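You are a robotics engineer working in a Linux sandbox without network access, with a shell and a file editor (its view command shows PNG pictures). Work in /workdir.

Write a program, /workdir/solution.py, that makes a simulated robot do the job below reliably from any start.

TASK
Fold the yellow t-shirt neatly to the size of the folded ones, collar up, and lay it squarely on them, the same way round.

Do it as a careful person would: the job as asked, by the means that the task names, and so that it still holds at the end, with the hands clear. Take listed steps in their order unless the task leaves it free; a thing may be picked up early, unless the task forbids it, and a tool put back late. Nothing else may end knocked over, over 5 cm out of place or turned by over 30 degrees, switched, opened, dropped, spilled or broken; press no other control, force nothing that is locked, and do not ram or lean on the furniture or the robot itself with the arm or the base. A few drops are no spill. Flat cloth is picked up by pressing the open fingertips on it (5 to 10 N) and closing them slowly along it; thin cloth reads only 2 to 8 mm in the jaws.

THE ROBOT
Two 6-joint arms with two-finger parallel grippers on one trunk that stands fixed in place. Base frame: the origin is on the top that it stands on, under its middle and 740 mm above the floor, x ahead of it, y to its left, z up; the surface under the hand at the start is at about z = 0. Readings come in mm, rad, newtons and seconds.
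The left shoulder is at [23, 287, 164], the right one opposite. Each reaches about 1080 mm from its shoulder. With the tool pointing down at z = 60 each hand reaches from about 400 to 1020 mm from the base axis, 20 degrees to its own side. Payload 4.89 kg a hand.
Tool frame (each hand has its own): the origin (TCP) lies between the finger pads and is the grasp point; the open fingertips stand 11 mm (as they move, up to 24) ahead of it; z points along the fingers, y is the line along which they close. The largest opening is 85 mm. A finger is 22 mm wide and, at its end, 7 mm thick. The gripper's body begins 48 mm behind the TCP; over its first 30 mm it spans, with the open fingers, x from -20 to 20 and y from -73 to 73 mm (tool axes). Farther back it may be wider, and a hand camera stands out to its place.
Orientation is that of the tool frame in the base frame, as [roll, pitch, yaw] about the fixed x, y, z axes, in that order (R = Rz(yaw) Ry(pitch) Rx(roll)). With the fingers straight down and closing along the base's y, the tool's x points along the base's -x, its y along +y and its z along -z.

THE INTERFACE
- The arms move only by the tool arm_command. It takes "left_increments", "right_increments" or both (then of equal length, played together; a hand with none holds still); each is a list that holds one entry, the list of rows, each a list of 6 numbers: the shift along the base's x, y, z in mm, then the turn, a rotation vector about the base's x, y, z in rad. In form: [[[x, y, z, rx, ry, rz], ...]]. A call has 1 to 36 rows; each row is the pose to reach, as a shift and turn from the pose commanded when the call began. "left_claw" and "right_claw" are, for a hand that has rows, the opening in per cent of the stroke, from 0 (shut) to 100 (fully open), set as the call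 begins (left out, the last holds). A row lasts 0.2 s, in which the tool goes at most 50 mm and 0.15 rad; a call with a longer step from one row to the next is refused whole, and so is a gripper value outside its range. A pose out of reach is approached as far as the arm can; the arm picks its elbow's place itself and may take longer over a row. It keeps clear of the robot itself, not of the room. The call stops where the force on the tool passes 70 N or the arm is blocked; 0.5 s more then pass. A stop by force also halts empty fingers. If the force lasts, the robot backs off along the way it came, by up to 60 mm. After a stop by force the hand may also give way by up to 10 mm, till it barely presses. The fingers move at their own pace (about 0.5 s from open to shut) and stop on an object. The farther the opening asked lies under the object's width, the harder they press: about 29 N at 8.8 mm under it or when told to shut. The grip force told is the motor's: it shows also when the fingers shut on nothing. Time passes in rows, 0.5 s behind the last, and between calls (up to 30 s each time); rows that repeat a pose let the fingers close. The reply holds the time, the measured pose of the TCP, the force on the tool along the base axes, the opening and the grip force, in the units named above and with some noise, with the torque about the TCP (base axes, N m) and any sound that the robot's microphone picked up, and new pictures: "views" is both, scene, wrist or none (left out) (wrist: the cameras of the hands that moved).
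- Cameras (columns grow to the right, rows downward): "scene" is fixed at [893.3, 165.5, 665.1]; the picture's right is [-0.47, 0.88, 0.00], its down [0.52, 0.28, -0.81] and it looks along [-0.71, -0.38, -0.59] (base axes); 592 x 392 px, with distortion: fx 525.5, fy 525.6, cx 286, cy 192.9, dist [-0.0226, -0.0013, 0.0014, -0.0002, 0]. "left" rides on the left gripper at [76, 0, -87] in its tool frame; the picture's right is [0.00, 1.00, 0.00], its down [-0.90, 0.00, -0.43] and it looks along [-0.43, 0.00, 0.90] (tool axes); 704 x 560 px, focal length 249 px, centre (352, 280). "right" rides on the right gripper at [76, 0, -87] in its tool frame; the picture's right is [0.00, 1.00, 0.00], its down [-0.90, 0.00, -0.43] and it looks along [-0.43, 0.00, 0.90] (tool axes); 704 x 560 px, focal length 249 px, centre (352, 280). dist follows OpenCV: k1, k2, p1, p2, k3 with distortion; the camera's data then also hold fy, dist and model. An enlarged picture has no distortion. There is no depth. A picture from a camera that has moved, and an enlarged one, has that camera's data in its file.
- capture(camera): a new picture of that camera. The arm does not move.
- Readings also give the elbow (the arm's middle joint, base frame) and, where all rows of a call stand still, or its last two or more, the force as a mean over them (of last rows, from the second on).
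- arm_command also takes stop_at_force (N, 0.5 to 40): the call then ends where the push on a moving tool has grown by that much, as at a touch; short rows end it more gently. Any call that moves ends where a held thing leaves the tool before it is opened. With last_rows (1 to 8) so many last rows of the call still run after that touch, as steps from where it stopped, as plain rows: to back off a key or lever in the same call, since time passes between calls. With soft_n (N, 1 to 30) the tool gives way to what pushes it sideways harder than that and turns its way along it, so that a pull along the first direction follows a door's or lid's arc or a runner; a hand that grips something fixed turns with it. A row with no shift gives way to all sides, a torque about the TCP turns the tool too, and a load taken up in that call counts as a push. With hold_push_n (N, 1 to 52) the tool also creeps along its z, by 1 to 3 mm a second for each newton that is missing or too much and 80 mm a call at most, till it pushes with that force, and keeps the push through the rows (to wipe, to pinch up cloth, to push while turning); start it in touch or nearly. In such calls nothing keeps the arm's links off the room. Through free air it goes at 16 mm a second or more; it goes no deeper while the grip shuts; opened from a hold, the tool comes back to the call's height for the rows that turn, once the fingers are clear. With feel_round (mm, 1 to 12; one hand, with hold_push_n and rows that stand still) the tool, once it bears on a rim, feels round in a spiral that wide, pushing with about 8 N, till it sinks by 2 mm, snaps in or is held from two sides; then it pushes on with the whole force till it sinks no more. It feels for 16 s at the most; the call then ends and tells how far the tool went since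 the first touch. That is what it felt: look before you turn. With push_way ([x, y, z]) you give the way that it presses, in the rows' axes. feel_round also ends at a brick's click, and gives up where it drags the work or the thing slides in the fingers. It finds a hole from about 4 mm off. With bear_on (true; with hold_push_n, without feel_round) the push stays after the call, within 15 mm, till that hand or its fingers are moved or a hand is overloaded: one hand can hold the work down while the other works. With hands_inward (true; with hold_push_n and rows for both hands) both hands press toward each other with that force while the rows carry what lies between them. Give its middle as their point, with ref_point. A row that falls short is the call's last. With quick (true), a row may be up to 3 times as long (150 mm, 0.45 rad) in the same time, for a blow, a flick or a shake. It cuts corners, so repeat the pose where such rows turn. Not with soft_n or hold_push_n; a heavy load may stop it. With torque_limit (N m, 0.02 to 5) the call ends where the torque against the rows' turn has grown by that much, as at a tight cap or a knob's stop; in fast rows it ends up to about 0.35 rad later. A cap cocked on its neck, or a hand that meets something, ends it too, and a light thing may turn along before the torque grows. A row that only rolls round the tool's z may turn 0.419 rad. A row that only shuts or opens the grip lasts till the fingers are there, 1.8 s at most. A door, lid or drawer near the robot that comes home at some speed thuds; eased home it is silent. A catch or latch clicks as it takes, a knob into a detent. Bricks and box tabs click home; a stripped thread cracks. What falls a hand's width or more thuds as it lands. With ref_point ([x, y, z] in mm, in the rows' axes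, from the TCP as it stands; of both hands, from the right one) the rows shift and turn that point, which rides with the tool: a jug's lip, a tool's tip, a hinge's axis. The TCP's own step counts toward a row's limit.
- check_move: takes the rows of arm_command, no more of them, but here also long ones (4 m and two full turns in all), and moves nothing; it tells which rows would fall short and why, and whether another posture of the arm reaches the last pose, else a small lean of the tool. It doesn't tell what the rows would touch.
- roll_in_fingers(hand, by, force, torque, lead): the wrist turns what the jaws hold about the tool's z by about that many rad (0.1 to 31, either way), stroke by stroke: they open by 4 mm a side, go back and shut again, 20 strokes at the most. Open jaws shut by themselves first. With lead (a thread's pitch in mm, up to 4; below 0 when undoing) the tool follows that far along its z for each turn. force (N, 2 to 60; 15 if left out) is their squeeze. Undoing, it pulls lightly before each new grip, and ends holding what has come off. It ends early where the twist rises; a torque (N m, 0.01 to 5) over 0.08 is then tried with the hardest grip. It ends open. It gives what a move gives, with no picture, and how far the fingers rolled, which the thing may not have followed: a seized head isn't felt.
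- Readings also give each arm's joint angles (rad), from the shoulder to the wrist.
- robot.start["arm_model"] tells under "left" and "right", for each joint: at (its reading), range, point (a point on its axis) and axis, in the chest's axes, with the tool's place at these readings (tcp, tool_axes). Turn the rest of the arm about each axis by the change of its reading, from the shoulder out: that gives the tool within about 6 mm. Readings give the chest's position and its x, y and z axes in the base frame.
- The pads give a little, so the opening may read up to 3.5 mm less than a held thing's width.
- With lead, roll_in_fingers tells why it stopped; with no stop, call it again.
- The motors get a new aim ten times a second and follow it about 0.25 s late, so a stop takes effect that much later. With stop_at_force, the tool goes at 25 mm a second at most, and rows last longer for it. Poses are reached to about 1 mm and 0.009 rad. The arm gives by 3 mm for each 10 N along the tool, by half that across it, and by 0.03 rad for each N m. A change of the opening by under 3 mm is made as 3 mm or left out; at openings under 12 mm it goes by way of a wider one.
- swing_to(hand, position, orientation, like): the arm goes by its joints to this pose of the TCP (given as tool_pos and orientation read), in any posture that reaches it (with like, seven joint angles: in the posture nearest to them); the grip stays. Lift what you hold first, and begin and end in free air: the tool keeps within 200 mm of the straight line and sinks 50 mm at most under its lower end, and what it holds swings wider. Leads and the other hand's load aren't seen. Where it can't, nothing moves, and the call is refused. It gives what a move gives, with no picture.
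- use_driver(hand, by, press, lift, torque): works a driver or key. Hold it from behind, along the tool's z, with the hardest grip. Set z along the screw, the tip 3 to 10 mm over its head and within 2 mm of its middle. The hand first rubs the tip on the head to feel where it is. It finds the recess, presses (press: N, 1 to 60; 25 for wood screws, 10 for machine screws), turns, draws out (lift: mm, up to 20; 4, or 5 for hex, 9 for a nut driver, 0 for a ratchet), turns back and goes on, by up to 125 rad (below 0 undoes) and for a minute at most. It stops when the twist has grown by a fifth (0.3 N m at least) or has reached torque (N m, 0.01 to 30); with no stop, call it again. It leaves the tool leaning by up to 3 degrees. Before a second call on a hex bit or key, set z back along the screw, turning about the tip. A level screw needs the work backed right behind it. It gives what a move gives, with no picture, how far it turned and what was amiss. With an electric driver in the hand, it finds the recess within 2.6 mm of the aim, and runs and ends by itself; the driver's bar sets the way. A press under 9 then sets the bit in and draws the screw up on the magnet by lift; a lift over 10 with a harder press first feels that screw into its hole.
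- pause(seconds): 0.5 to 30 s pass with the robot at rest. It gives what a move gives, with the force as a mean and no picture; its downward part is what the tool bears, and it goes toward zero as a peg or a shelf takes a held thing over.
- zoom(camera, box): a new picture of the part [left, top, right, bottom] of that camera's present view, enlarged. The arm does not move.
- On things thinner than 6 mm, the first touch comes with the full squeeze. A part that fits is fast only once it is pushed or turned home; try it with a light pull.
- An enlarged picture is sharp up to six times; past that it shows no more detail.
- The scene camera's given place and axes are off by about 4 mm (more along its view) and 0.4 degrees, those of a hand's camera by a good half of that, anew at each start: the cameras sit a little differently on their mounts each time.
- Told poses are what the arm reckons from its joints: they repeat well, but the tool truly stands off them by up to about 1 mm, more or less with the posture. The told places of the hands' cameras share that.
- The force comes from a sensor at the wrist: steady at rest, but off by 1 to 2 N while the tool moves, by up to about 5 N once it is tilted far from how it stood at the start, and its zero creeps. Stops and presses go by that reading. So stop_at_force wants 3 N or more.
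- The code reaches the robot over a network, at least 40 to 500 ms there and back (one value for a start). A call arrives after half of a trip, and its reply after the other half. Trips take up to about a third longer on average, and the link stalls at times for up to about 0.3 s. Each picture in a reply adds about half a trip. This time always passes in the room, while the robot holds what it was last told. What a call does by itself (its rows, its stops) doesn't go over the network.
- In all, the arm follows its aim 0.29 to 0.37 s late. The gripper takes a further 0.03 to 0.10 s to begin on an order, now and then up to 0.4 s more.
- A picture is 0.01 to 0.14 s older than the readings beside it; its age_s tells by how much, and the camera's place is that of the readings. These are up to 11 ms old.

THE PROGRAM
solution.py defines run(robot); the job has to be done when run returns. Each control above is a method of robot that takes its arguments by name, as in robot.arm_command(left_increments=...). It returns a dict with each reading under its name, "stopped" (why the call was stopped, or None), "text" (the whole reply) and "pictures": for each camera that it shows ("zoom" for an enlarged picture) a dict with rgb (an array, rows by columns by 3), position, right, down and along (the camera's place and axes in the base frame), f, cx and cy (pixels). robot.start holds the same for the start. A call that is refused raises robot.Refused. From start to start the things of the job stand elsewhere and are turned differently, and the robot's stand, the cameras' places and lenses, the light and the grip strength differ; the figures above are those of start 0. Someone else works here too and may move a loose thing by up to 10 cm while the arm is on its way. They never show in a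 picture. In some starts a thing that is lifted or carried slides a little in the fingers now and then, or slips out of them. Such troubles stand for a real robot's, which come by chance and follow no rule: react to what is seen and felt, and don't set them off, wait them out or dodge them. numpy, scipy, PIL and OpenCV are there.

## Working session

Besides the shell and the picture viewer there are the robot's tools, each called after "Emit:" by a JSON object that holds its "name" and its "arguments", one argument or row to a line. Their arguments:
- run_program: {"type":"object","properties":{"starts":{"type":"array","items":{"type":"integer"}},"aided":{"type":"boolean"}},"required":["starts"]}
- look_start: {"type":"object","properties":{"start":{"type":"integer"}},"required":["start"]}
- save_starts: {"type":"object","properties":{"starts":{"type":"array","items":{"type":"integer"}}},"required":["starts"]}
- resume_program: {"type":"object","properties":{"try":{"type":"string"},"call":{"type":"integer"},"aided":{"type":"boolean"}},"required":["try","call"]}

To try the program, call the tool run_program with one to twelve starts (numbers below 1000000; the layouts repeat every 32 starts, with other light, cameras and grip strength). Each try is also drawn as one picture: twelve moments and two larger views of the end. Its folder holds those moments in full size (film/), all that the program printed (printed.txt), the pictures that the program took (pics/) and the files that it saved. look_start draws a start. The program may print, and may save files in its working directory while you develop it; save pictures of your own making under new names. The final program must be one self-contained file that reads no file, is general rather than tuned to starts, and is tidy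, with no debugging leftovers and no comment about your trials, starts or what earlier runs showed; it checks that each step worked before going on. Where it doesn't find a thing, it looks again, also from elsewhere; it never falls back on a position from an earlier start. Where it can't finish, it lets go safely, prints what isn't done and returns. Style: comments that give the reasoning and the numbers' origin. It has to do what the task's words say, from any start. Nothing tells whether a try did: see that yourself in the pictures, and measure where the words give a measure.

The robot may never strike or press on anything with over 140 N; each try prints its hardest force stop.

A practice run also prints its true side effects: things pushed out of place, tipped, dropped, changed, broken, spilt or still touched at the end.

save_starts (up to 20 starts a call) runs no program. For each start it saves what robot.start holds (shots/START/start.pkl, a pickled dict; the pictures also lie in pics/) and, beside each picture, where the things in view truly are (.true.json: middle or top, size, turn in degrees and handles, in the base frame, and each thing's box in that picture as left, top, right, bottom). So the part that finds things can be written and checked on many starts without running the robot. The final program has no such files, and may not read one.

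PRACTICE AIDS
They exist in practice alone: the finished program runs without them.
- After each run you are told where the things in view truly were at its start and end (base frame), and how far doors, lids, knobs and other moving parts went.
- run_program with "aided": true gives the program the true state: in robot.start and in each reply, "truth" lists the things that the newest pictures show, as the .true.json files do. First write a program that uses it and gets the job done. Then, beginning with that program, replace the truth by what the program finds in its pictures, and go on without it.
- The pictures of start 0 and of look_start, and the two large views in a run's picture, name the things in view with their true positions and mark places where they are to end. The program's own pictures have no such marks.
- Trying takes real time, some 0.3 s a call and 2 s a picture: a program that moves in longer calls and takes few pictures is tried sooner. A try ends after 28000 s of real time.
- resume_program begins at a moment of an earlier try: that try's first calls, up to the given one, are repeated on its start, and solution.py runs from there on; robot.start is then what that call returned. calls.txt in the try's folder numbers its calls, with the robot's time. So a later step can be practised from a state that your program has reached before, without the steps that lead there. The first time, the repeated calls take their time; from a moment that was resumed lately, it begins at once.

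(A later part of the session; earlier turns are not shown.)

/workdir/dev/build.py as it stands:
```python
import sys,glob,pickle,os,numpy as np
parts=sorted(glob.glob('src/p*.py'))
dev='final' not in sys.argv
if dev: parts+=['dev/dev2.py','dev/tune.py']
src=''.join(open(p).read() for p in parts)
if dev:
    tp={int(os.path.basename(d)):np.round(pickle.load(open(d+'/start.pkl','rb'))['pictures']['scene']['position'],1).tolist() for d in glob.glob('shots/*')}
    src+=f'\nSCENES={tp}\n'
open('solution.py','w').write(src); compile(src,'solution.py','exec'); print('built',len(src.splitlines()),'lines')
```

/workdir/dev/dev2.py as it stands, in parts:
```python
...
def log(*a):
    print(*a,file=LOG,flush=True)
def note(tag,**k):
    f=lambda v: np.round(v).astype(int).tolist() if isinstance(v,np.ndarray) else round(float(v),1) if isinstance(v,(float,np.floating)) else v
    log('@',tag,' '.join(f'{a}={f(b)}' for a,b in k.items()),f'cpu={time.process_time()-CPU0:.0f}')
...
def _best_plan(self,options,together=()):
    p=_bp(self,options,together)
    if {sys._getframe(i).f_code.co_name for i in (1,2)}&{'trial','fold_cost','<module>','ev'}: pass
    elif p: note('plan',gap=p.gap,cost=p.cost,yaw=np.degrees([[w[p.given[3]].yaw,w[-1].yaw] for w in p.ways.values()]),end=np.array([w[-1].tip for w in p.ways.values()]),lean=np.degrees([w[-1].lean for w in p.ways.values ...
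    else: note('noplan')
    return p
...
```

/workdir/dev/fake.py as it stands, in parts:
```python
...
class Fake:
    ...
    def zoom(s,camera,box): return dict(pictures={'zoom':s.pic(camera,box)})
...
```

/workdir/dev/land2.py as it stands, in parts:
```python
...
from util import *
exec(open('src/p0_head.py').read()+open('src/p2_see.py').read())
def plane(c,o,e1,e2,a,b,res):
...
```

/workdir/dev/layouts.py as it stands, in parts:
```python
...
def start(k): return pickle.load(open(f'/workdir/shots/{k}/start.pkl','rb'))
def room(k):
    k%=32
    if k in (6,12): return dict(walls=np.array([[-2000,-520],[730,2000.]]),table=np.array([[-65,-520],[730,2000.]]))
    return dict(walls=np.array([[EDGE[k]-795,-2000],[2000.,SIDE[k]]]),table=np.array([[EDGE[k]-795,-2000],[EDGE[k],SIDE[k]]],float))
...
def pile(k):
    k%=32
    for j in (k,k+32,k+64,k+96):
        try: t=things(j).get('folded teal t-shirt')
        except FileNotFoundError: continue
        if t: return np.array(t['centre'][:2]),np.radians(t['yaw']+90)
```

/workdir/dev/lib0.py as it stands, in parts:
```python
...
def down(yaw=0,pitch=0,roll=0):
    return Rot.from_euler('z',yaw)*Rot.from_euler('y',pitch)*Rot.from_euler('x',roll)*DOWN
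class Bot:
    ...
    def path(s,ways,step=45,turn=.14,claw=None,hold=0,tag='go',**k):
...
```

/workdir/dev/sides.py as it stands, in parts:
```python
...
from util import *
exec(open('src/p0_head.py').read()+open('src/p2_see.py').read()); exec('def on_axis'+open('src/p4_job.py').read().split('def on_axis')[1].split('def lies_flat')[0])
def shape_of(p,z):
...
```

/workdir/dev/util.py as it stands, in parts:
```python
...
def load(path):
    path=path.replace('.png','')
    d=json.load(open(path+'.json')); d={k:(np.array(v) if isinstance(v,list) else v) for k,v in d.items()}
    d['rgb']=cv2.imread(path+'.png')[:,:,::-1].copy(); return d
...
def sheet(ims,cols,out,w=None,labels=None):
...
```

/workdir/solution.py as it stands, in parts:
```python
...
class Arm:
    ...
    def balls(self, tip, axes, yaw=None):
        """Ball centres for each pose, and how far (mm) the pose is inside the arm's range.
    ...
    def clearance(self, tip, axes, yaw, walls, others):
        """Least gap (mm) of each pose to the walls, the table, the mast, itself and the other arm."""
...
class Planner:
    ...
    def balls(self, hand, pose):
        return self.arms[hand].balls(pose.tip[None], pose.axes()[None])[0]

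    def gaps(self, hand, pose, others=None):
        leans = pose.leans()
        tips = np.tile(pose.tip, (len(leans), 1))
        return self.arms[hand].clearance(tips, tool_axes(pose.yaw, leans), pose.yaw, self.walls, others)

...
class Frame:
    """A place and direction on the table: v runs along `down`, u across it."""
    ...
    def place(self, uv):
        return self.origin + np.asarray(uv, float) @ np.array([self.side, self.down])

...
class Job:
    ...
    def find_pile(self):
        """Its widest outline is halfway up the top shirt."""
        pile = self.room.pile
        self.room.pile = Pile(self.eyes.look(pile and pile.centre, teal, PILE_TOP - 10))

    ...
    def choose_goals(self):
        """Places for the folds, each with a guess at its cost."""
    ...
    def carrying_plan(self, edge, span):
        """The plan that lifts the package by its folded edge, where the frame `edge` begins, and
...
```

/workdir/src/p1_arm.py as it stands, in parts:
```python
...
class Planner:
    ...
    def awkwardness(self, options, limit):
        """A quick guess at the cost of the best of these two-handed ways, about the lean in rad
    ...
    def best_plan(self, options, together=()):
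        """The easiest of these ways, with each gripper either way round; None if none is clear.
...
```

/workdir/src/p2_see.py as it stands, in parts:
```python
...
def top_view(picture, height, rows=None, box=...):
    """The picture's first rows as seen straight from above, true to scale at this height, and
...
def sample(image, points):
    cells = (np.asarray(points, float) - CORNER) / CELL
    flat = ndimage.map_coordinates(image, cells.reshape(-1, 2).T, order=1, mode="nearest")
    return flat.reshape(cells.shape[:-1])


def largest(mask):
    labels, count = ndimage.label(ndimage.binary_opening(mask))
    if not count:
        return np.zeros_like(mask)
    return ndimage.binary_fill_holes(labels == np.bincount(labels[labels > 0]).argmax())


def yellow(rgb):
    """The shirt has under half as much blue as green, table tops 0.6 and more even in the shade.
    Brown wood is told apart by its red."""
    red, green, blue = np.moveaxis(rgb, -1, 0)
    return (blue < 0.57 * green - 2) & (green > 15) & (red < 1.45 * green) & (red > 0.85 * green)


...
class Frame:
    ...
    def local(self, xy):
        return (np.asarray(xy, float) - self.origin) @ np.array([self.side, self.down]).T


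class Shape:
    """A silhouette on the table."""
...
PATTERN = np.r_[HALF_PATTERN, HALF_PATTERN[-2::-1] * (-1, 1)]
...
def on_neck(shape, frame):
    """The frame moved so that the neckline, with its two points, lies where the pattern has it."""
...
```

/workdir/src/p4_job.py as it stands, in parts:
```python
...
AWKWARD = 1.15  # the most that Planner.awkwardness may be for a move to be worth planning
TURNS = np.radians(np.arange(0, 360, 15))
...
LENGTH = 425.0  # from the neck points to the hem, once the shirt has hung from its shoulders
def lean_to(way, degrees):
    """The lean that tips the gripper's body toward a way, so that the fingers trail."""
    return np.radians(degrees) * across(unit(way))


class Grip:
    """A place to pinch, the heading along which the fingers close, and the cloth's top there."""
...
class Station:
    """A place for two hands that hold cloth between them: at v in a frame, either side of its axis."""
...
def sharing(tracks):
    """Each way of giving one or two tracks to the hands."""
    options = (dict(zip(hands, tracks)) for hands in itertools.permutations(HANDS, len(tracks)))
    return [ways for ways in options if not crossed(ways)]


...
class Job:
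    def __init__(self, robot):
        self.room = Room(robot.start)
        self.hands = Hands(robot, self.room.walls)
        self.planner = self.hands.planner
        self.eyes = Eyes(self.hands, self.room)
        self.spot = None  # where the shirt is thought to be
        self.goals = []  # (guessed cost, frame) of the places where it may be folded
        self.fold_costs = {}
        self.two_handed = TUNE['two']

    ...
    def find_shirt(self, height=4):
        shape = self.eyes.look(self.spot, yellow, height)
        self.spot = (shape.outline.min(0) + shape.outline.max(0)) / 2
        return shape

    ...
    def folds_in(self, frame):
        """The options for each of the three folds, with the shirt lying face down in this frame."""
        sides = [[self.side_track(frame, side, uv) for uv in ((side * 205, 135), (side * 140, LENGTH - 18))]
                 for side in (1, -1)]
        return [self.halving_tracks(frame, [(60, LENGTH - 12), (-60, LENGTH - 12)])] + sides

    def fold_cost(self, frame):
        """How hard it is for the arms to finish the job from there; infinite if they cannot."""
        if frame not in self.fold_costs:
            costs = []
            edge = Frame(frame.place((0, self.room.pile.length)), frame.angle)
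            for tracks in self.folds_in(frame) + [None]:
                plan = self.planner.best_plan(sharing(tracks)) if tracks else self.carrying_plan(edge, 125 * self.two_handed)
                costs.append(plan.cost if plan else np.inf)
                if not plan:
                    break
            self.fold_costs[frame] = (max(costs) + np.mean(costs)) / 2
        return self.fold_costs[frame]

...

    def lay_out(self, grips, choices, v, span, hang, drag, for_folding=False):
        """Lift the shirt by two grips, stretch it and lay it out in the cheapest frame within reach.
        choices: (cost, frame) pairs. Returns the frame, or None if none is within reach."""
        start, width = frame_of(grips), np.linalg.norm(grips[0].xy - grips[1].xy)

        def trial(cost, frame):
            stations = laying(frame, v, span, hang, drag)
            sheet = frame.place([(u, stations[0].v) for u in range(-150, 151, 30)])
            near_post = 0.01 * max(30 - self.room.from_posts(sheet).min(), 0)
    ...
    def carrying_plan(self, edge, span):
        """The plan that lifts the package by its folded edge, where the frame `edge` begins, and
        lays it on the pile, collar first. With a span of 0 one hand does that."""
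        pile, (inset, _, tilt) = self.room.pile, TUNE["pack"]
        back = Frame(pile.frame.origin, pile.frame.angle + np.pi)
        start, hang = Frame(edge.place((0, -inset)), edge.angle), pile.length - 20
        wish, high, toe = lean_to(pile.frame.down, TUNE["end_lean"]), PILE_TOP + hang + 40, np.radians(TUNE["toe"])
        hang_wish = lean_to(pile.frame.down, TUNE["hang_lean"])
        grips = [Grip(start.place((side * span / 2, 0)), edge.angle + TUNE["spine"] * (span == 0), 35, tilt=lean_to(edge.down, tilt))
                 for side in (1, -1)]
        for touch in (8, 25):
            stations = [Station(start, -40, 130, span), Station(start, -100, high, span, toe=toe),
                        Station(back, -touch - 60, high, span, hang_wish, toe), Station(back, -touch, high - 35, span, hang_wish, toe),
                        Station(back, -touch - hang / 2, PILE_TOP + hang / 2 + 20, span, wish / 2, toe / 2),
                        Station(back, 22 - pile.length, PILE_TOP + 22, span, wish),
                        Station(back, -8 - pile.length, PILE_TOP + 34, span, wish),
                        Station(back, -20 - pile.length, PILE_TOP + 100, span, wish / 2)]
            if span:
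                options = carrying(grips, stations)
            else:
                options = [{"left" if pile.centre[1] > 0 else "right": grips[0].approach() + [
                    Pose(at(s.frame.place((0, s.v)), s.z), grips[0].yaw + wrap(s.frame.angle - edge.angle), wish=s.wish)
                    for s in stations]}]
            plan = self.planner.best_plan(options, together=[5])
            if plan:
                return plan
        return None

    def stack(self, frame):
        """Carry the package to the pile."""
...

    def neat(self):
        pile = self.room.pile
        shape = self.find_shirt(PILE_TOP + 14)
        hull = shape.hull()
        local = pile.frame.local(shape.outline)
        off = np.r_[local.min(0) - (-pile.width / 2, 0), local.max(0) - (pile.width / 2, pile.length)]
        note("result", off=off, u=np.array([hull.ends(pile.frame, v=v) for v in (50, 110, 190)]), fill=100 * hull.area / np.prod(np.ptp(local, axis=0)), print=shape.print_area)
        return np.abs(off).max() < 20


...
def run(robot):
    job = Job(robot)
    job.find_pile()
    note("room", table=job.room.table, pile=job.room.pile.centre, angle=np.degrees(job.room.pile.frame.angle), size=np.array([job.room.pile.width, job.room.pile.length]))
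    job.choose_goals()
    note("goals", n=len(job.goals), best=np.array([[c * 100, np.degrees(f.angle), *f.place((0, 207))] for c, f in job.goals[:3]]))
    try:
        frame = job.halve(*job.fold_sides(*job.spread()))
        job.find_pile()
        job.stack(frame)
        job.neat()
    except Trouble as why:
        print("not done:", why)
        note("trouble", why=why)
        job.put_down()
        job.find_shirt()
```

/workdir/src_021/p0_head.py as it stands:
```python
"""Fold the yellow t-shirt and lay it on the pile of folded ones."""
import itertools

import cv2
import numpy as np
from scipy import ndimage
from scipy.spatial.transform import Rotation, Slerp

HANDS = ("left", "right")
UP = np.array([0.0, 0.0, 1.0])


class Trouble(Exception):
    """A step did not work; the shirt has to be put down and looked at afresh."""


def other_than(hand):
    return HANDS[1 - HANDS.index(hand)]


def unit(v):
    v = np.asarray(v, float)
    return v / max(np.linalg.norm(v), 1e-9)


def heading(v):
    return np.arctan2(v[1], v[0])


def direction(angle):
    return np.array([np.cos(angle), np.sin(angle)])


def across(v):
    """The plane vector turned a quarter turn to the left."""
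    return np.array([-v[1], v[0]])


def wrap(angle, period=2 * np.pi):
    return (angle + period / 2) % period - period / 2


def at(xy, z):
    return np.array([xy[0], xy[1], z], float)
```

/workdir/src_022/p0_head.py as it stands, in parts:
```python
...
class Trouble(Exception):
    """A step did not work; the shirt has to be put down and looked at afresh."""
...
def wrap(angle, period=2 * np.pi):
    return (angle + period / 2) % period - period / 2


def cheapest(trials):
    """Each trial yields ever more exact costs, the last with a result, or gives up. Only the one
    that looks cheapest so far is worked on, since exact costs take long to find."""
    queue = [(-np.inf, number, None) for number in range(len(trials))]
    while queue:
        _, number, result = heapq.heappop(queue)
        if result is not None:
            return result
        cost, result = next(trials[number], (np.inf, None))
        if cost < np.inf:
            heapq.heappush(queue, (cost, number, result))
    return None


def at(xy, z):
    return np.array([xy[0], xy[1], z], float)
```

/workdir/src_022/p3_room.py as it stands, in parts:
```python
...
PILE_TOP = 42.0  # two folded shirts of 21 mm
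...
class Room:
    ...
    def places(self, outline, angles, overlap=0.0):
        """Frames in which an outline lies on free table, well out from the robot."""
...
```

View /workdir/tmp/a.png

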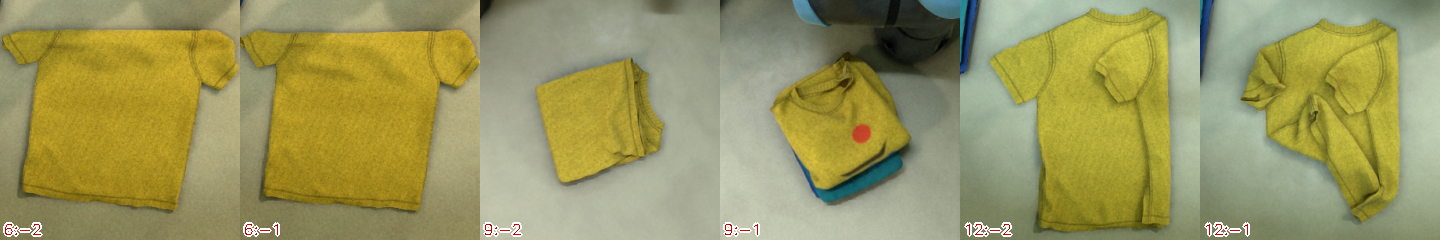

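```bash
cd /workdir; cat > dev/carry.py <<'E'
# two-handed carry cost from the best goals of a layout
import sys,os,time; sys.path.insert(0,'/workdir/dev')
import numpy as np, fake
src=open('/workdir/solution.py').read(); os.chdir('/workdir/tmp')
tune={}
for a in sys.argv[1:]:
    if '=' in a: tune.update(eval('dict('+a+')'))
for k in [a for a in sys.argv[1:] if '=' not in a]:
    g={}; exec(compile(src,'solution.py','exec'),g); g['TUNE'].update(tune); Frame=g['Frame']
    j=g['Job'](fake.Fake(int(k),g)); j.find_pile(); j.choose_goals(); pile=j.room.pile; seen={}
    print(k,np.round(pile.centre),round(np.degrees(pile.frame.angle)),len(j.goals))
    for c,f in j.goals:
        a=round(np.degrees(f.angle))
        if seen.setdefault(a,0)>=1 or len(seen)>6: continue
        seen[a]+=1; t=time.time(); edge=Frame(f.place((0,pile.length)),f.angle); row=[]
        for span in (125,110):
            p=j.carrying_plan(edge,span); row.append(f'{p.cost:.1f}/{p.gap:.0f}' if p else 'X')
        print('  ',a,np.round(edge.origin),f'{c:.2f}',row,f'{time.time()-t:.0f}s',flush=True)
E
export OMP_NUM_THREADS=1; (python3 dev/carry.py 6 12 end_lean=0 > tmp/c0.txt & python3 dev/carry.py 20 30 4 > tmp/c1.txt; wait); cat tmp/c0.txt tmp/c1.txt; python3 dev/reach.py 20 23 3 4 30 5 12 6
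```

```text
6 [ 256. -247.] 149 112
   0 [422.  75.] 0.00 ['1.1/16', '1.4/13'] 2s
   15 [422.  56.] 0.00 ['1.1/19', '1.4/13'] 3s
   30 [419.  36.] 0.00 ['1.1/19', '1.4/13'] 2s
   45 [416.  41.] 0.00 ['1.1/15', '1.4/13'] 3s
   330 [419.  64.] 0.00 ['1.3/14', '1.4/13'] 3s
   345 [422.  94.] 0.00 ['1.2/15', '1.4/13'] 3s
12 [ 229. -243.] 170 112
   0 [423. 100.] 0.00 ['X', 'X'] 5s
   15 [422.  81.] 0.00 ['X', 'X'] 5s
   30 [420. 111.] 0.00 ['X', 'X'] 5s
   45 [416.  41.] 0.00 ['X', 'X'] 5s
   315 [416. -16.] 0.00 ['X', 'X'] 5s
   330 [420.  64.] 0.00 ['X', 'X'] 5s
20 [244. 601.] 4 12
   90 [208. -51.] 0.42 ['X', 'X'] 3s
   270 [208.  51.] 0.42 ['X', 'X'] 3s
   75 [ 240. -102.] 0.56 ['X', 'X'] 3s
   285 [240. 102.] 0.56 ['X', 'X'] 3s
30 [354. 528.] 336 99
   180 [331.  -0.] 0.07 ['0.6/18', '0.7/22'] 1s
   105 [291. -27.] 0.14 ['0.7/17', '0.7/19'] 1s
   120 [293.  20.] 0.14 ['0.8/13', '0.7/18'] 1s
   240 [293. -20.] 0.14 ['0.7/17', '0.7/20'] 0s
   255 [291.   2.] 0.14 ['0.7/23', '0.7/16'] 0s
   75 [338. -52.] 0.21 ['0.7/16', '0.8/15'] 1s
4 [283. 356.] 342 28
   105 [243. -52.] 0.21 ['X', '1.4/8'] 3s
   255 [243.   2.] 0.21 ['0.8/15', '1.4/8'] 2s
   90 [258. -26.] 0.28 ['X', '1.6/5'] 3s
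   270 [258.   1.] 0.39 ['0.8/15', '0.7/17'] 2s
   75 [290. -52.] 0.41 ['X', '1.5/8'] 3s
   150 [ 285. -213.] 0.69 ['X', '1.5/5'] 6s
20 [244. 601.] 4 ['1.9/8', 'X', '1.5/12']
23 [238. 646.] 331 ['X', 'X', 'X']
3 [273. 549.] 357 ['X', '1.6/11', '1.3/14']
4 [283. 356.] 342 ['1.9/6', '1.3/12', '0.8/15']
30 [354. 528.] 336 ['0.7/19', '0.7/22', '0.7/22']
5 [284. 553.] 9 ['0.9/21', '1.1/22', '0.7/17']
12 [ 229. -243.] 170 ['1.4/17', '1.4/18', '1.4/18']
6 [ 256. -247.] 149 ['1.3/18', '1.3/17', '1.3/18']
```

```bash
cd /workdir; cat > dev/why.py <<'E'
# where along the two-handed carry the gap is least:  why.py K angle span [key=value]
import sys,os,time; sys.path.insert(0,'/workdir/dev')
import numpy as np, fake
src=open('/workdir/solution.py').read(); os.chdir('/workdir/tmp')
k,ang,span=map(int,sys.argv[1:4])
g={}; exec(compile(src,'solution.py','exec'),g); Frame=g['Frame']
for a in sys.argv[4:]: g['TUNE'].update(eval('dict('+a+')'))
j=g['Job'](fake.Fake(k,g)); j.find_pile(); j.choose_goals(); pile=j.room.pile; P=j.planner
f=[f for c,f in j.goals if round(np.degrees(f.angle))==ang][0]
_p=P.plan
def plan(ways,together=()):
    p=_p(ways,together); tr={h:g['resampled'](w,[1]*p.given[-1]) for h,w in p.ways.items()}; b={h:P.arms[h].balls(*t)[0] for h,t in tr.items()}
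    print('gap',round(p.gap),'yaw',[np.degrees([w[0].yaw,w[-1].yaw]).round().tolist() for w in p.ways.values()])
    for h in tr:
        own=P.arms[h].clearance(*tr[h],P.walls,None); both=P.arms[h].clearance(*tr[h],P.walls,b[g['other_than'](h)]) if len(b)>1 else own
        print('  ',h[0],' '.join(('|' if i in p.given else '')+f'{min(o,99):.0f}'+('' if c>=min(o,12) else f'({c:.0f})') for i,(o,c) in enumerate(zip(own,both))))
    return p
P.plan=plan
_e=P._either_way
def either(h,w):
    r=_e(h,w)
    if not r: print('no way',h,[round(max(P.gaps(h,g['Pose'](p.tip,p.yaw+t,p.lean,p.wish)).max() for t in (0,np.pi,-np.pi))) for p in w])
    return r
P._either_way=either
j.carrying_plan(Frame(f.place((0,pile.length)),f.angle),span)
E
export OMP_NUM_THREADS=1; python3 dev/why.py 20 270 125 | cut -c1-200 | head -24; python3 dev/why.py 12 0 125 end_lean=0 | cut -c1-200 | head -9
```

```text
gap -2 yaw [[0.0, -86.0], [0.0, -86.0]]
   l |48 |48 |21 |8 50 |46 33 |36 54 39 50 18 55(5) |2 |-2 23 |19 16 |24 |22 |19
   r |92 |92 |74 |27 84 |92 92 |85 82 80 78 77 78(5) |10 |18 5 |24 41 |49 |35 |66
gap 3 yaw [[0.0, -86.0], [180.0, 94.0]]
   l |48 |48 |28 |17(11) 54 |73 33 |37 19 32 15 18 55 |22 |6(3) 12 |35 32 |29 |27 |21
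   r |92 |92 |69 |18(11) 84 |92 93 |92 92 90 90 84 85 |70 |18(3) 5 |76 70 |30 |35 |72
gap -3 yaw [[0.0, -86.0], [0.0, -86.0]]
   l |48 |48 |21 |8 50 |46 33 |36 57 42 20 55 55 |1 |-3 2 |18 22 |24 |22 |19
   r |92 |92 |74 |27 84 |92 92 |85 82 85 85 85 86 |16 |11 12(11) |30 44 |49 |35 |66
gap -3 yaw [[0.0, -86.0], [180.0, 94.0]]
   l |48 |48 |28 |17(11) 54 |73 33 |37 21 37 24 29 66 |11 |-3 38 |34 32 |29 |27 |21
   r |92 |92 |69 |18(11) 84 |92 93 |92 92 90 90 85 86 |75 |11(3) -3 |77 66 |30 |35 |72
gap -11 yaw [[-90.0, -100.0], [90.0, 80.0]]
   l |97 |97 |83 |41 94 |95 48 |33 57 99 98 |90 |95 91 |86 84 |63 |41 |18
   r |37 |37 |37 |37 37 |37 37 |37 25 26 22 |26 |17 24 |31 16 |24 |16 |-11
gap -11 yaw [[90.0, 80.0], [90.0, 80.0]]
   l |97 |97 |83 |41 94 |95 48 |33 57 99 98 |93 |97 94 |89 84 |35 |41 |18
   r |37 |37 |37 |37 37 |37 37 |19 25 26 28 |25 |15 23 |31 16 |37 |16 |-11
gap -11 yaw [[-90.0, -100.0], [-90.0, -100.0]]
   l |97 |97 |83 |41 94 |95 48 |33 57 99 98 |90 |96 91 |86 82 |35(3) |8(6) |8(6)
   r |37 |37 |37 |37 37 |37 37 |19 25 18 28 |23 |14 22 |30 16 |37(3) |16(6) |-11
```

```bash
cd /workdir; python3 - <<'E'
import re
p='src/p0_head.py'; s=open(p).read()
a=s.index('def cheapest'); b=s.index('def at(')
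s=s[:a]+'''def cheapest(trials, patience=25):
    """Each trial yields ever more exact costs, the last with a result, or else gives up. Only the
    one that looks cheapest so far is worked on, since exact costs take long to find."""
    queue = [(-np.inf, number, None) for number in range(len(trials))]
    while queue and patience:
        _, number, result = heapq.heappop(queue)
        if result is not None:
            return result
        cost, result = next(trials[number], (None, None))
        if cost is None:
            patience -= 1
        elif cost < np.inf:
            heapq.heappush(queue, (cost, number, result))
    return None


'''+s[b:]
open(p,'w').write(s)
p='src/p4_job.py'; s=open(p).read()
s=s.replace("self.two_handed = TUNE['two']","self.two_handed = True  # whether both hands can reach the pile")
a=s.index('    def fold_cost'); b=s.index('    def lay_out')
s=s[:a]+'''    def carry_from(self, frame):
        """The plan for taking a package to the pile, were the shirt folded in this frame."""
        return self.carrying_plan(Frame(frame.place((0, TUNE["fold"])), frame.angle), 125 * self.two_handed)

    def fold_cost(self, frame):
        """How hard it is for the arms to finish the job from there; infinite if they cannot."""
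        if frame not in self.fold_costs:
            costs = []
            for tracks in self.folds_in(frame) + [None]:
                plan = self.planner.best_plan(sharing(tracks)) if tracks else self.carry_from(frame)
                costs.append(plan.cost if plan else np.inf)
                if not plan:
                    break
            self.fold_costs[frame] = (max(costs) + np.mean(costs)) / 2
        return self.fold_costs[frame]

    def choose_goals(self):
        """Places for the folds, each with a guess at its cost."""
        goals = []
        for frame in self.room.places(PATTERN * (1, LENGTH / 405), TURNS, overlap=15):
            guess = 0
            for tracks in self.folds_in(frame):
                if guess < AWKWARD:
                    guess = max(guess, self.planner.awkwardness(sharing([t[2::6] for t in tracks]), AWKWARD))
            if guess < AWKWARD:
                goals.append((guess, frame))
        if not goals:
            raise Trouble("there is no room to fold the shirt")
        goals.sort(key=lambda goal: goal[0])
        # Two hands can turn what they carry by little more than a quarter turn.
        facing = self.room.pile.frame.angle + np.pi
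        turned = [goal for goal in goals if abs(wrap(goal[1].angle - facing)) < np.radians(115)]
        self.two_handed = TUNE["two"] and any(self.carry_from(frame) for _, frame in turned[:8])
        self.goals = turned if self.two_handed else goals

'''+s[b:]
a=s.index('        wish, high, toe = lean_to'); b=s.index('            if span:\n')
s=s[:a]+'''        # The grippers lean the way they go, unless that is toward the robot.
        outward = pile.frame.down[0] > 0
        wish, high, toe = lean_to(pile.frame.down, TUNE["end_lean"] * outward), PILE_TOP + hang + 40, np.radians(TUNE["toe"])
        hang_wish = lean_to(pile.frame.down, TUNE["hang_lean"])
        grips = [Grip(start.place((side * span / 2, 0)), edge.angle + TUNE["spine"] * (span == 0), 35, tilt=lean_to(edge.down, tilt))
                 for side in (1, -1)]
        for touch in (8, 16, 24):
            end = 10 + inset - pile.length - (touch - 8) / 2
            stations = [Station(start, -40, 130, span), Station(start, -100, high, span, lean_to(edge.down, -TUNE["hang_lean"]), toe),
                        Station(back, -touch - 60, high, span, hang_wish, toe), Station(back, -touch, high - 35, span, hang_wish, toe),
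                        Station(back, -touch - hang / 2, PILE_TOP + hang / 2 + 20, span, (hang_wish + wish) / 2, toe / 2),
                        Station(back, end, PILE_TOP + 22, span, wish),
                        Station(back, end - (30 if outward else 16), PILE_TOP + 34, span, wish),
                        Station(back, end - (42 if outward else -10), PILE_TOP + 100, span, wish / 2)]
'''+s[b:]
s=s.replace('''    def neat(self):''','''    def unfold(self):
        """Hanging from beside its collar, the package falls open."""
        pile = self.room.pile
        shape = self.find_shirt(PILE_TOP + 14)
        frame, _ = on_neck(shape, pile.frame)
        grips = [Grip(frame.place((side * 60, TUNE["neck"])), frame.angle + np.pi / 2, 35, PILE_TOP) for side in (-1, 1)]
        self.lay_out(grips, self.goals, TUNE["neck"], 130, LENGTH - 40, 30)
        self.find_shirt()

    def neat(self):''')
s=s.replace("        job.neat()\n","        job.neat()\n        if TUNE['neck']:\n            job.unfold()\n")
s=s.replace('note("goals", n=','note("goals", two=job.two_handed, n=')
open(p,'w').write(s)
E
cat > dev/tune.py <<'E'
TUNE=dict(spreads=5,twist=0.3,side_lean=15,shoulder=150,end_lean=35,hang_lean=0,widths=(82,74,77,77),fold=222,pack=(12,50,15),margin=40,toe=0,spine=0,two=True,neck=0)
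VARS={1:dict(widths=(82,70,78,82),twist=1.0,neck=16),24:dict(widths=(82,70,78,82),margin=28,twist=1.0),13:dict(toe=15,neck=30),22:dict(toe=-15,neck=22),21:dict(widths=(78,78,78,78),margin=34),
11:dict(pack=(12,50,0)),14:dict(widths=(78,66,76,80)),23:dict(hang_lean=-30,end_lean=-10,widths=(92,88,90,90)),0:dict(two=False,spine=1.5708,pack=(14,40,0),widths=(92,88,90,90))}
E
python3 dev/build.py; export OMP_NUM_THREADS=1; (timeout 500 python3 dev/fake.py 6 12 20 23 0 1 > tmp/c0.txt & timeout 500 python3 dev/fake.py 3 4 14 21 11 13 22 24 > tmp/c1.txt; wait); cut -c1-190 tmp/c0.txt tmp/c1.txt; grep -h "goals" tmp/f{20,3,4,23}/log.txt | cut -c1-50
```

```text
built 1461 lines
6 AB 27s sim 149 ['27', '0'] cost 0.9 0.6 0.9 0.9 0.9 0.9 0.4 0.9 0.0 0.0 0.2 0.9 ['@ result off=[0, 11, 0, 2] u=[[-93, 93], [-93, 93], [-93, 93']
12 AB 48s sim 151 ['27', '0'] cost 1.1 0.6 1.1 1.1 1.1 1.1 1.1 1.1 1.1 1.1 1.1 1.1 1.1 1.1 1.2 1.2 1.1 1.1 0.4 1.1 0.0 0.0 0.3 1.1 ['@ result off=[-1, 11, 1, 2] u=[[-93, 94], [-93, 93], [-93
20 AB 38s sim 160 ['222', '285'] cost X X X X X X X X X X X X X X X X X X X X X X X X 0.8 0.7 0.7 0.7 0.7 0.4 0.7 0.3 0.3 1.2 0.7 ['@ result off=[-1, 11, 1, 1] u=[[-93, 93], [-93, 93], [-93,
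23 AB 47s sim 160 ['222', '285'] cost X X X X X X X X X X X X X X X X X X X X X X X X 0.9 1.5 0.9 1.6 1.6 1.6 1.6 1.6 1.6 1.6 1.6 1.6 1.6 1.3 1.6 1.0 1.6 0.3 1.6 0.0 0.3 0.7 1.6 ['@ result o
0 AB 16s sim 156 ['222', '89'] cost 0.4 0.7 0.7 0.7 0.4 0.7 0.4 0.0 0.9 0.7 ['@ result off=[-1, 11, 1, 2] u=[[-93, 94], [-93, 93], [-93, 9']
1 AB 27s sim 162 ['222', '89'] cost 0.7 0.4 0.9 0.9 0.7 0.9 0.3 0.9 0.4 0.0 0.7 1.1 ['@ result off=[0, 11, 0, 3] u=[[-94, 93], [-94, 94], [-93, 93']
3 AB 115s sim 167 ['222', '74'] cost X 2.1 0.4 X 2.1 X 2.1 X X X X 2.1 X 2.1 X X X X X X X 2.1 X 2.1 X X X X 2.1 X X X X 2.1 X X X X 2.1 X X X X 2.1 X 1.8 X 2.1 X X X X X X X 2.1 X 2.1 X 2.0
4 AB 38s sim 153 ['222', '270'] cost X 0.8 0.4 X 1.5 X X X 0.8 X X X 0.8 X 1.2 X X X X 0.8 0.8 0.4 0.8 0.1 0.5 0.7 X 0.7 ['@ result off=[-1, 11, 1, 2] u=[[-93, 93], [-93, 93], [-93, 9']
14 AB 28s sim 159 ['207', '270'] cost X 1.7 0.6 X 1.7 1.4 X 1.5 1.0 1.1 0.8 0.9 0.2 0.3 1.0 1.1 ['@ result off=[-1, 12, 0, 2] u=[[-93, 93], [-93, 93], [-94, 9']
21 AB 74s sim 156 ['222', '239'] cost 1.4 0.8 1.4 1.4 1.4 1.4 1.4 1.4 1.4 1.4 1.4 1.4 1.4 1.4 1.4 1.4 1.4 1.4 1.4 1.6 1.4 1.4 1.4 1.4 1.4 1.4 1.4 1.4 0.6 1.4 0.0 0.9 0.6 1.6 ['@ result off=[
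11 AB 42s sim 155 ['222', '270'] cost 1.7 0.6 1.7 1.7 1.3 X X X 1.3 1.7 1.8 1.7 1.3 1.3 1.7 1.3 1.7 1.5 1.5 0.4 1.3 0.1 0.5 0.7 0.9 ['@ result off=[-1, 11, 1, 2] u=[[-94, 93], [-94, 94], [-9
13 AB 20s sim 169 ['222', '74'] cost 0.4 0.4 0.4 0.9 0.4 0.3 0.4 0.5 0.0 0.8 0.4 ['@ result off=[-1, 11, 1, 2] u=[[-92, 93], [-93, 93], [-93, 9']
22 AB 30s sim 158 ['222', '255'] cost 0.8 0.4 0.7 0.7 0.8 0.7 0.7 0.7 0.7 0.7 0.7 0.7 0.3 0.7 0.0 0.1 0.4 0.8 ['@ result off=[-1, 11, 1, 1] u=[[-92, 93], [-92, 92], [-94, 9']
24 AB 49s sim 160 ['222', '89'] cost 0.6 1.9 1.1 0.6 1.2 1.3 1.3 0.9 1.2 1.1 1.3 1.0 1.1 0.9 1.3 0.9 0.2 1.1 1.2 ['@ result off=[-1, 11, 0, 1] u=[[-93, 93], [-93, 93], [-92, 9']
@ goals two=False n=19 best=[[42, 90, 208, -66], [
@ goals two=True n=46 best=[[21, 105, 246, -66], [
@ goals two=True n=28 best=[[21, 105, 246, -66], [
@ goals two=False n=90 best=[[21, 105, 246, -66], 
```

```bash
cd /workdir; sed -i "s/for i in (1,2)}&{'trial'/for i in (1,2)}\&{'carry_from','trial'/" dev/dev2.py; python3 dev/build.py; python3 -c "import ast;ast.parse(open('solution.py').read())"
```

```text
built 1461 lines
```

Emit:
{"name": "run_program", "arguments": {
  "starts": [1,24,13,22,21,11,4,3,14,12,23,0]
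}}

```text
start 1: the program ran to its end; ended at 243 s after 88 calls; force stops 0; side effects: none; picture: runs/023_start1/film.png
truly, at the start (base frame, mm): yellow t-shirt middle [243.0, 7.0, 26.0], its own corners (two of the hem, then the upper outer ends) [[224.0, 6.0, 1.0], [279.0, -32.0, 1.0], [314.0, -55.0, 5.0], [152.0, 46.0, 1.0]], the middle of its top edge [292.0, -97.0, 1.0], 24% lying open; folded teal t-shirt middle [338.0, 373.0, 31.0], turned 104.0 degrees; folded blue t-shirt middle [328.0, 360.0, 10.0], turned 101.0 degrees
truly, at the end (base frame, mm): yellow t-shirt middle [351.0, 385.0, 57.0], its own corners (two of the hem, then the upper outer ends) [[293.0, 321.0, 46.0], [245.0, 451.0, 49.0], [320.0, 405.0, 46.0], [318.0, 372.0, 59.0]], the middle of its top edge [246.0, 347.0, 43.0], 27% lying open

start 24: the program ran to its end; ended at 254 s after 76 calls; force stops 0; side effects: none; picture: runs/023_start24/film.png
truly, at the start (base frame, mm): yellow t-shirt middle [211.0, -81.0, 26.0], its own corners (two of the hem, then the upper outer ends) [[192.0, -77.0, 1.0], [234.0, -129.0, 1.0], [260.0, -162.0, 5.0], [135.0, -17.0, 1.0]], the middle of its top edge [226.0, -195.0, 1.0], 24% lying open; folded teal t-shirt middle [365.0, 287.0, 31.0], turned 92.0 degrees; folded blue t-shirt middle [355.0, 282.0, 10.0], turned 89.0 degrees
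truly, at the end (base frame, mm): yellow t-shirt middle [405.0, 286.0, 57.0], its own corners (two of the hem, then the upper outer ends) [[322.0, 244.0, 43.0], [308.0, 353.0, 44.0], [401.0, 311.0, 46.0], [409.0, 259.0, 52.0]], the middle of its top edge [296.0, 295.0, 43.0], 24% lying open

start 13: the program ran to its end; ended at 230 s after 78 calls; force stops 0; side effects: none; picture: runs/023_start13/film.png
truly, at the start (base frame, mm): yellow t-shirt middle [302.0, -30.0, 26.0], its own corners (two of the hem, then the upper outer ends) [[283.0, -30.0, 1.0], [334.0, -73.0, 1.0], [366.0, -100.0, 5.0], [215.0, 18.0, 1.0]], the middle of its top edge [340.0, -139.0, 1.0], 24% lying open; folded teal t-shirt middle [372.0, 292.0, 31.0], turned 96.0 degrees; folded blue t-shirt middle [360.0, 284.0, 10.0], turned 93.0 degrees
truly, at the end (base frame, mm): yellow t-shirt middle [407.0, 298.0, 57.0], its own corners (two of the hem, then the upper outer ends) [[319.0, 238.0, 46.0], [304.0, 324.0, 44.0], [389.0, 327.0, 51.0], [372.0, 345.0, 67.0]], the middle of its top edge [302.0, 299.0, 44.0], 24% lying open

start 22: the program ran to its end; ended at 261 s after 95 calls; force stops 0; side effects: none; picture: runs/023_start22/film.png
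truly, at the start (base frame, mm): yellow t-shirt middle [299.0, 90.0, 26.0], its own corners (two of the hem, then the upper outer ends) [[281.0, 95.0, 1.0], [321.0, 41.0, 1.0], [346.0, 8.0, 5.0], [226.0, 157.0, 1.0]], the middle of its top edge [311.0, -24.0, 1.0], 24% lying open; folded teal t-shirt middle [313.0, 344.0, 31.0], turned 94.0 degrees; folded blue t-shirt middle [301.0, 338.0, 10.0], turned 91.0 degrees
truly, at the end (base frame, mm): yellow t-shirt middle [346.0, 386.0, 56.0], its own corners (two of the hem, then the upper outer ends) [[282.0, 353.0, 52.0], [240.0, 447.0, 47.0], [307.0, 361.0, 54.0], [293.0, 386.0, 61.0]], the middle of its top edge [233.0, 405.0, 50.0], 28% lying open

start 21: the program ran to its end; ended at 305 s after 92 calls; force stops 0; side effects: none; picture: runs/023_start21/film.png
truly, at the start (base frame, mm): yellow t-shirt middle [284.0, 16.0, 26.0], its own corners (two of the hem, then the upper outer ends) [[268.0, 27.0, 1.0], [287.0, -37.0, 1.0], [300.0, -77.0, 5.0], [238.0, 104.0, 1.0]], the middle of its top edge [256.0, -95.0, 1.0], 24% lying open; folded teal t-shirt middle [317.0, 385.0, 31.0], turned 95.0 degrees; folded blue t-shirt middle [305.0, 377.0, 10.0], turned 92.0 degrees
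truly, at the end (base frame, mm): yellow t-shirt middle [358.0, 398.0, 58.0], its own corners (two of the hem, then the upper outer ends) [[292.0, 347.0, 43.0], [275.0, 494.0, 14.0], [339.0, 456.0, 59.0], [357.0, 346.0, 52.0]], the middle of its top edge [247.0, 394.0, 43.0], 25% lying open

start 11: the program ran to its end; ended at 261 s after 76 calls; force stops 0; side effects: none; picture: runs/023_start11/film.png
truly, at the start (base frame, mm): yellow t-shirt middle [215.0, 62.0, 26.0], its own corners (two of the hem, then the upper outer ends) [[198.0, 70.0, 1.0], [227.0, 9.0, 1.0], [245.0, -29.0, 5.0], [156.0, 141.0, 1.0]], the middle of its top edge [205.0, -53.0, 1.0], 24% lying open
truly, at the end (base frame, mm): yellow t-shirt middle [322.0, 449.0, 58.0], its own corners (two of the hem, then the upper outer ends) [[243.0, 418.0, 47.0], [226.0, 496.0, 46.0], [273.0, 494.0, 67.0], [309.0, 428.0, 56.0]], the middle of its top edge [208.0, 437.0, 43.0], 24% lying open

start 4: the program ran to its end; ended at 215 s after 75 calls; force stops 0; side effects: none; picture: runs/023_start4/film.png
truly, at the start (base frame, mm): yellow t-shirt middle [236.0, -14.0, 26.0], its own corners (two of the hem, then the upper outer ends) [[217.0, -10.0, 1.0], [259.0, -62.0, 1.0], [286.0, -95.0, 5.0], [160.0, 49.0, 1.0]], the middle of its top edge [252.0, -128.0, 1.0], 24% lying open
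truly, at the end (base frame, mm): yellow t-shirt middle [302.0, 376.0, 61.0], its own corners (two of the hem, then the upper outer ends) [[215.0, 363.0, 44.0], [234.0, 411.0, 51.0], [265.0, 403.0, 57.0], [290.0, 370.0, 75.0]], the middle of its top edge [187.0, 407.0, 51.0], 23% lying open

start 3: the program ran to its end; ended at 235 s after 75 calls; force stops 0; side effects: none; picture: runs/023_start3/film.png
truly, at the start (base frame, mm): yellow t-shirt middle [270.0, 99.0, 26.0], its own corners (two of the hem, then the upper outer ends) [[254.0, 111.0, 1.0], [271.0, 46.0, 1.0], [282.0, 5.0, 5.0], [227.0, 189.0, 1.0]], the middle of its top edge [238.0, -11.0, 1.0], 24% lying open; folded teal t-shirt middle [274.0, 549.0, 31.0], turned 87.0 degrees; folded blue t-shirt middle [264.0, 549.0, 10.0], turned 85.0 degrees
truly, at the end (base frame, mm): yellow t-shirt middle [296.0, 563.0, 59.0], its own corners (two of the hem, then the upper outer ends) [[213.0, 526.0, 45.0], [208.0, 658.0, 31.0], [269.0, 555.0, 47.0], [284.0, 593.0, 61.0]], the middle of its top edge [191.0, 585.0, 43.0], 25% lying open

start 14: the program ran to its end; ended at 208 s after 75 calls; force stops 0; side effects: none; picture: runs/023_start14/film.png
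truly, at the start (base frame, mm): yellow t-shirt middle [189.0, 26.0, 26.0], its own corners (two of the hem, then the upper outer ends) [[170.0, 30.0, 1.0], [212.0, -22.0, 1.0], [238.0, -55.0, 5.0], [114.0, 90.0, 1.0]], the middle of its top edge [204.0, -88.0, 1.0], 24% lying open; folded teal t-shirt middle [307.0, 479.0, 31.0], turned 101.0 degrees; folded blue t-shirt middle [297.0, 467.0, 10.0], turned 99.0 degrees
truly, at the end (base frame, mm): yellow t-shirt middle [335.0, 480.0, 60.0], its own corners (two of the hem, then the upper outer ends) [[264.0, 442.0, 49.0], [213.0, 529.0, 53.0], [335.0, 467.0, 59.0], [331.0, 430.0, 54.0]], the middle of its top edge [227.0, 459.0, 43.0], 23% lying open

start 12: the program ran to its end; ended at 232 s after 76 calls; force stops 0; side effects: none; picture: runs/023_start12/film.png
truly, at the start (base frame, mm): yellow t-shirt middle [203.0, 63.0, 26.0], its own corners (two of the hem, then the upper outer ends) [[221.0, 58.0, 1.0], [184.0, 113.0, 1.0], [161.0, 148.0, 5.0], [273.0, -7.0, 1.0]], the middle of its top edge [197.0, 178.0, 1.0], 24% lying open
truly, at the end (base frame, mm): yellow t-shirt middle [191.0, -241.0, 57.0], its own corners (two of the hem, then the upper outer ends) [[280.0, -222.0, 44.0], [245.0, -301.0, 43.0], [202.0, -307.0, 61.0], [199.0, -242.0, 52.0]], the middle of its top edge [301.0, -265.0, 43.0], 25% lying open

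start 23: the program ran to its end; ended at 250 s after 76 calls; force stops 0; side effects: none; picture: runs/023_start23/film.png
truly, at the start (base frame, mm): yellow t-shirt middle [283.0, 368.0, 26.0], its own corners (two of the hem, then the upper outer ends) [[266.0, 377.0, 1.0], [293.0, 315.0, 1.0], [309.0, 277.0, 5.0], [227.0, 450.0, 1.0]], the middle of its top edge [268.0, 254.0, 1.0], 24% lying open; folded teal t-shirt middle [238.0, 646.0, 31.0], turned 61.0 degrees; folded blue t-shirt middle [230.0, 643.0, 10.0], turned 59.0 degrees
truly, at the end (base frame, mm): yellow t-shirt middle [229.0, 649.0, 63.0], its own corners (two of the hem, then the upper outer ends) [[124.0, 621.0, 43.0], [242.0, 660.0, 43.0], [194.0, 725.0, 47.0], [218.0, 682.0, 68.0]], the middle of its top edge [168.0, 681.0, 44.0], 25% lying open

start 0: the program ran to its end; ended at 251 s after 85 calls; force stops 0; side effects: none; picture: runs/023_start0/film.png
truly, at the start (base frame, mm): yellow t-shirt middle [361.0, -59.0, 26.0], its own corners (two of the hem, then the upper outer ends) [[344.0, -52.0, 1.0], [374.0, -111.0, 1.0], [393.0, -149.0, 5.0], [300.0, 18.0, 1.0]], the middle of its top edge [353.0, -174.0, 1.0], 24% lying open; folded teal t-shirt middle [279.0, 293.0, 31.0], turned 122.0 degrees; folded blue t-shirt middle [274.0, 288.0, 10.0], turned 120.0 degrees
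truly, at the end (base frame, mm): yellow t-shirt middle [263.0, 278.0, 64.0], its own corners (two of the hem, then the upper outer ends) [[277.0, 259.0, 43.0], [254.0, 329.0, 43.0], [212.0, 297.0, 43.0], [233.0, 175.0, 27.0]], the middle of its top edge [205.0, 265.0, 49.0], 24% lying open
```

```bash
cd /workdir; for k in 1 24 13 22 21 11 4 3 14 12 23 0; do echo "$k: $(grep -c '^@ spread' runs/023_start$k/log.txt) $(grep '^@ \(result\|trouble\)' runs/023_start$k/log.txt | cut -c1-130)"; done; cat > dev/res.py <<'E'
import sys,re; sys.path.insert(0,'dev')
from util import *
exec(open('src/p0_head.py').read()+open('src/p2_see.py').read())
ims=[];lab=[]
keys=sys.argv[1:]
if len(keys)==2 and ':' not in keys[0]: keys=[keys[0]+':'+k for k in keys[1].split(',')]
for key in keys:
    run,k=key.split(':')[:2]; d=f'runs/{run}_start{k}'; l=[l for l in open(d+'/log.txt') if l.startswith('@ room')]
    pc=np.array(eval(l[0].split('pile=')[1].split(' angle')[0]),float); a=np.radians(float(l[0].split('angle=')[1].split()[0])); F=Frame(pc,a)
    L=open(d+'/log.txt').read().splitlines(); r=[i for i,l in enumerate(L) if l.startswith('@ result')]
    n=sum(' zoom ' in l for l in L[:r[int(key.split(':')[2]) if key.count(':')>1 else 0]]) if r else 0
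    rgb,seen=top_view(load(sorted(glob.glob(d+'/pics/*zoom.png'))[n-1]),56); m=largest(yellow(rgb)&seen); sh=Shape(m,rgb)
    L=F.local(sh.outline)
    U,V=np.meshgrid(np.arange(-165,165,1.4),np.arange(-160,170,1.4)); P=F.place(np.stack([U,V],-1))
    im=np.stack([sample(rgb[...,c],P) for c in range(3)],-1); im=np.clip(im*220/np.percentile(im,97),0,255).astype(np.uint8)
    cv2.rectangle(im,(round((165-94)/1.4),round((160-114)/1.4)),(round((165+94)/1.4),round((160+114)/1.4)),(255,0,255),1); ims.append(im); lab.append(key)
sheet(ims,6,'tmp/a.png',labels=lab)
E
python3 dev/res.py 023 1,24,13,22,21,11,4,3,14,12,23,0
```

```text
1: 4 @ result off=[1, 2, 20, 6] u=[[-93, 106], [-92, 106], [-85, 85]] fill=87.1 print=800.0 cpu=36
24: 3 @ result off=[1, 31, 3, 25] u=[[-70, 96], [-90, 94], [-86, 82]] fill=91.7 print=840.0 cpu=43
13: 3 @ result off=[3, 25, 2, 18] u=[[-81, 94], [-90, 95], [-83, 85]] fill=91.6 print=748.0 cpu=27
22: 4 @ result off=[-2, 16, 18, 18] u=[[-92, 111], [-97, 110], [-94, 101]] fill=92.0 print=808.0 cpu=38
21: 4 @ result off=[5, 27, 26, 24] u=[[-57, 112], [-88, 114], [-80, 91]] fill=84.3 print=648.0 cpu=87
11: 3 @ result off=[16, 4, 8, 12] u=[[-71, 96], [-75, 96], [-74, 77]] fill=88.8 print=748.0 cpu=59
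4: 3 @ result off=[18, -7, -9, -1] u=[[-74, 71], [-76, 81], [-72, 84]] fill=92.4 print=840.0 cpu=42
3: 3 @ result off=[17, 11, 28, 9] u=[[-65, 120], [-71, 113], [-75, 93]] fill=87.7 print=752.0 cpu=102
14: 3 @ result off=[5, 13, 1, 15] u=[[-81, 94], [-86, 85], [-77, 76]] fill=86.2 print=768.0 cpu=32
12: 3 @ result off=[10, 21, 6, 23] u=[[-72, 94], [-81, 92], [-80, 81]] fill=88.6 print=692.0 cpu=105
23: 3 @ result off=[-12, -5, 9, -18] u=[[-105, 101], [-97, 97], [-69, 60]] fill=81.3 print=232.0 cpu=55
0: 4 @ result off=[-19, -33, 9, 2] u=[[-105, 93], [-81, 100], [-42, 54]] fill=69.0 print=360.0 cpu=25
```

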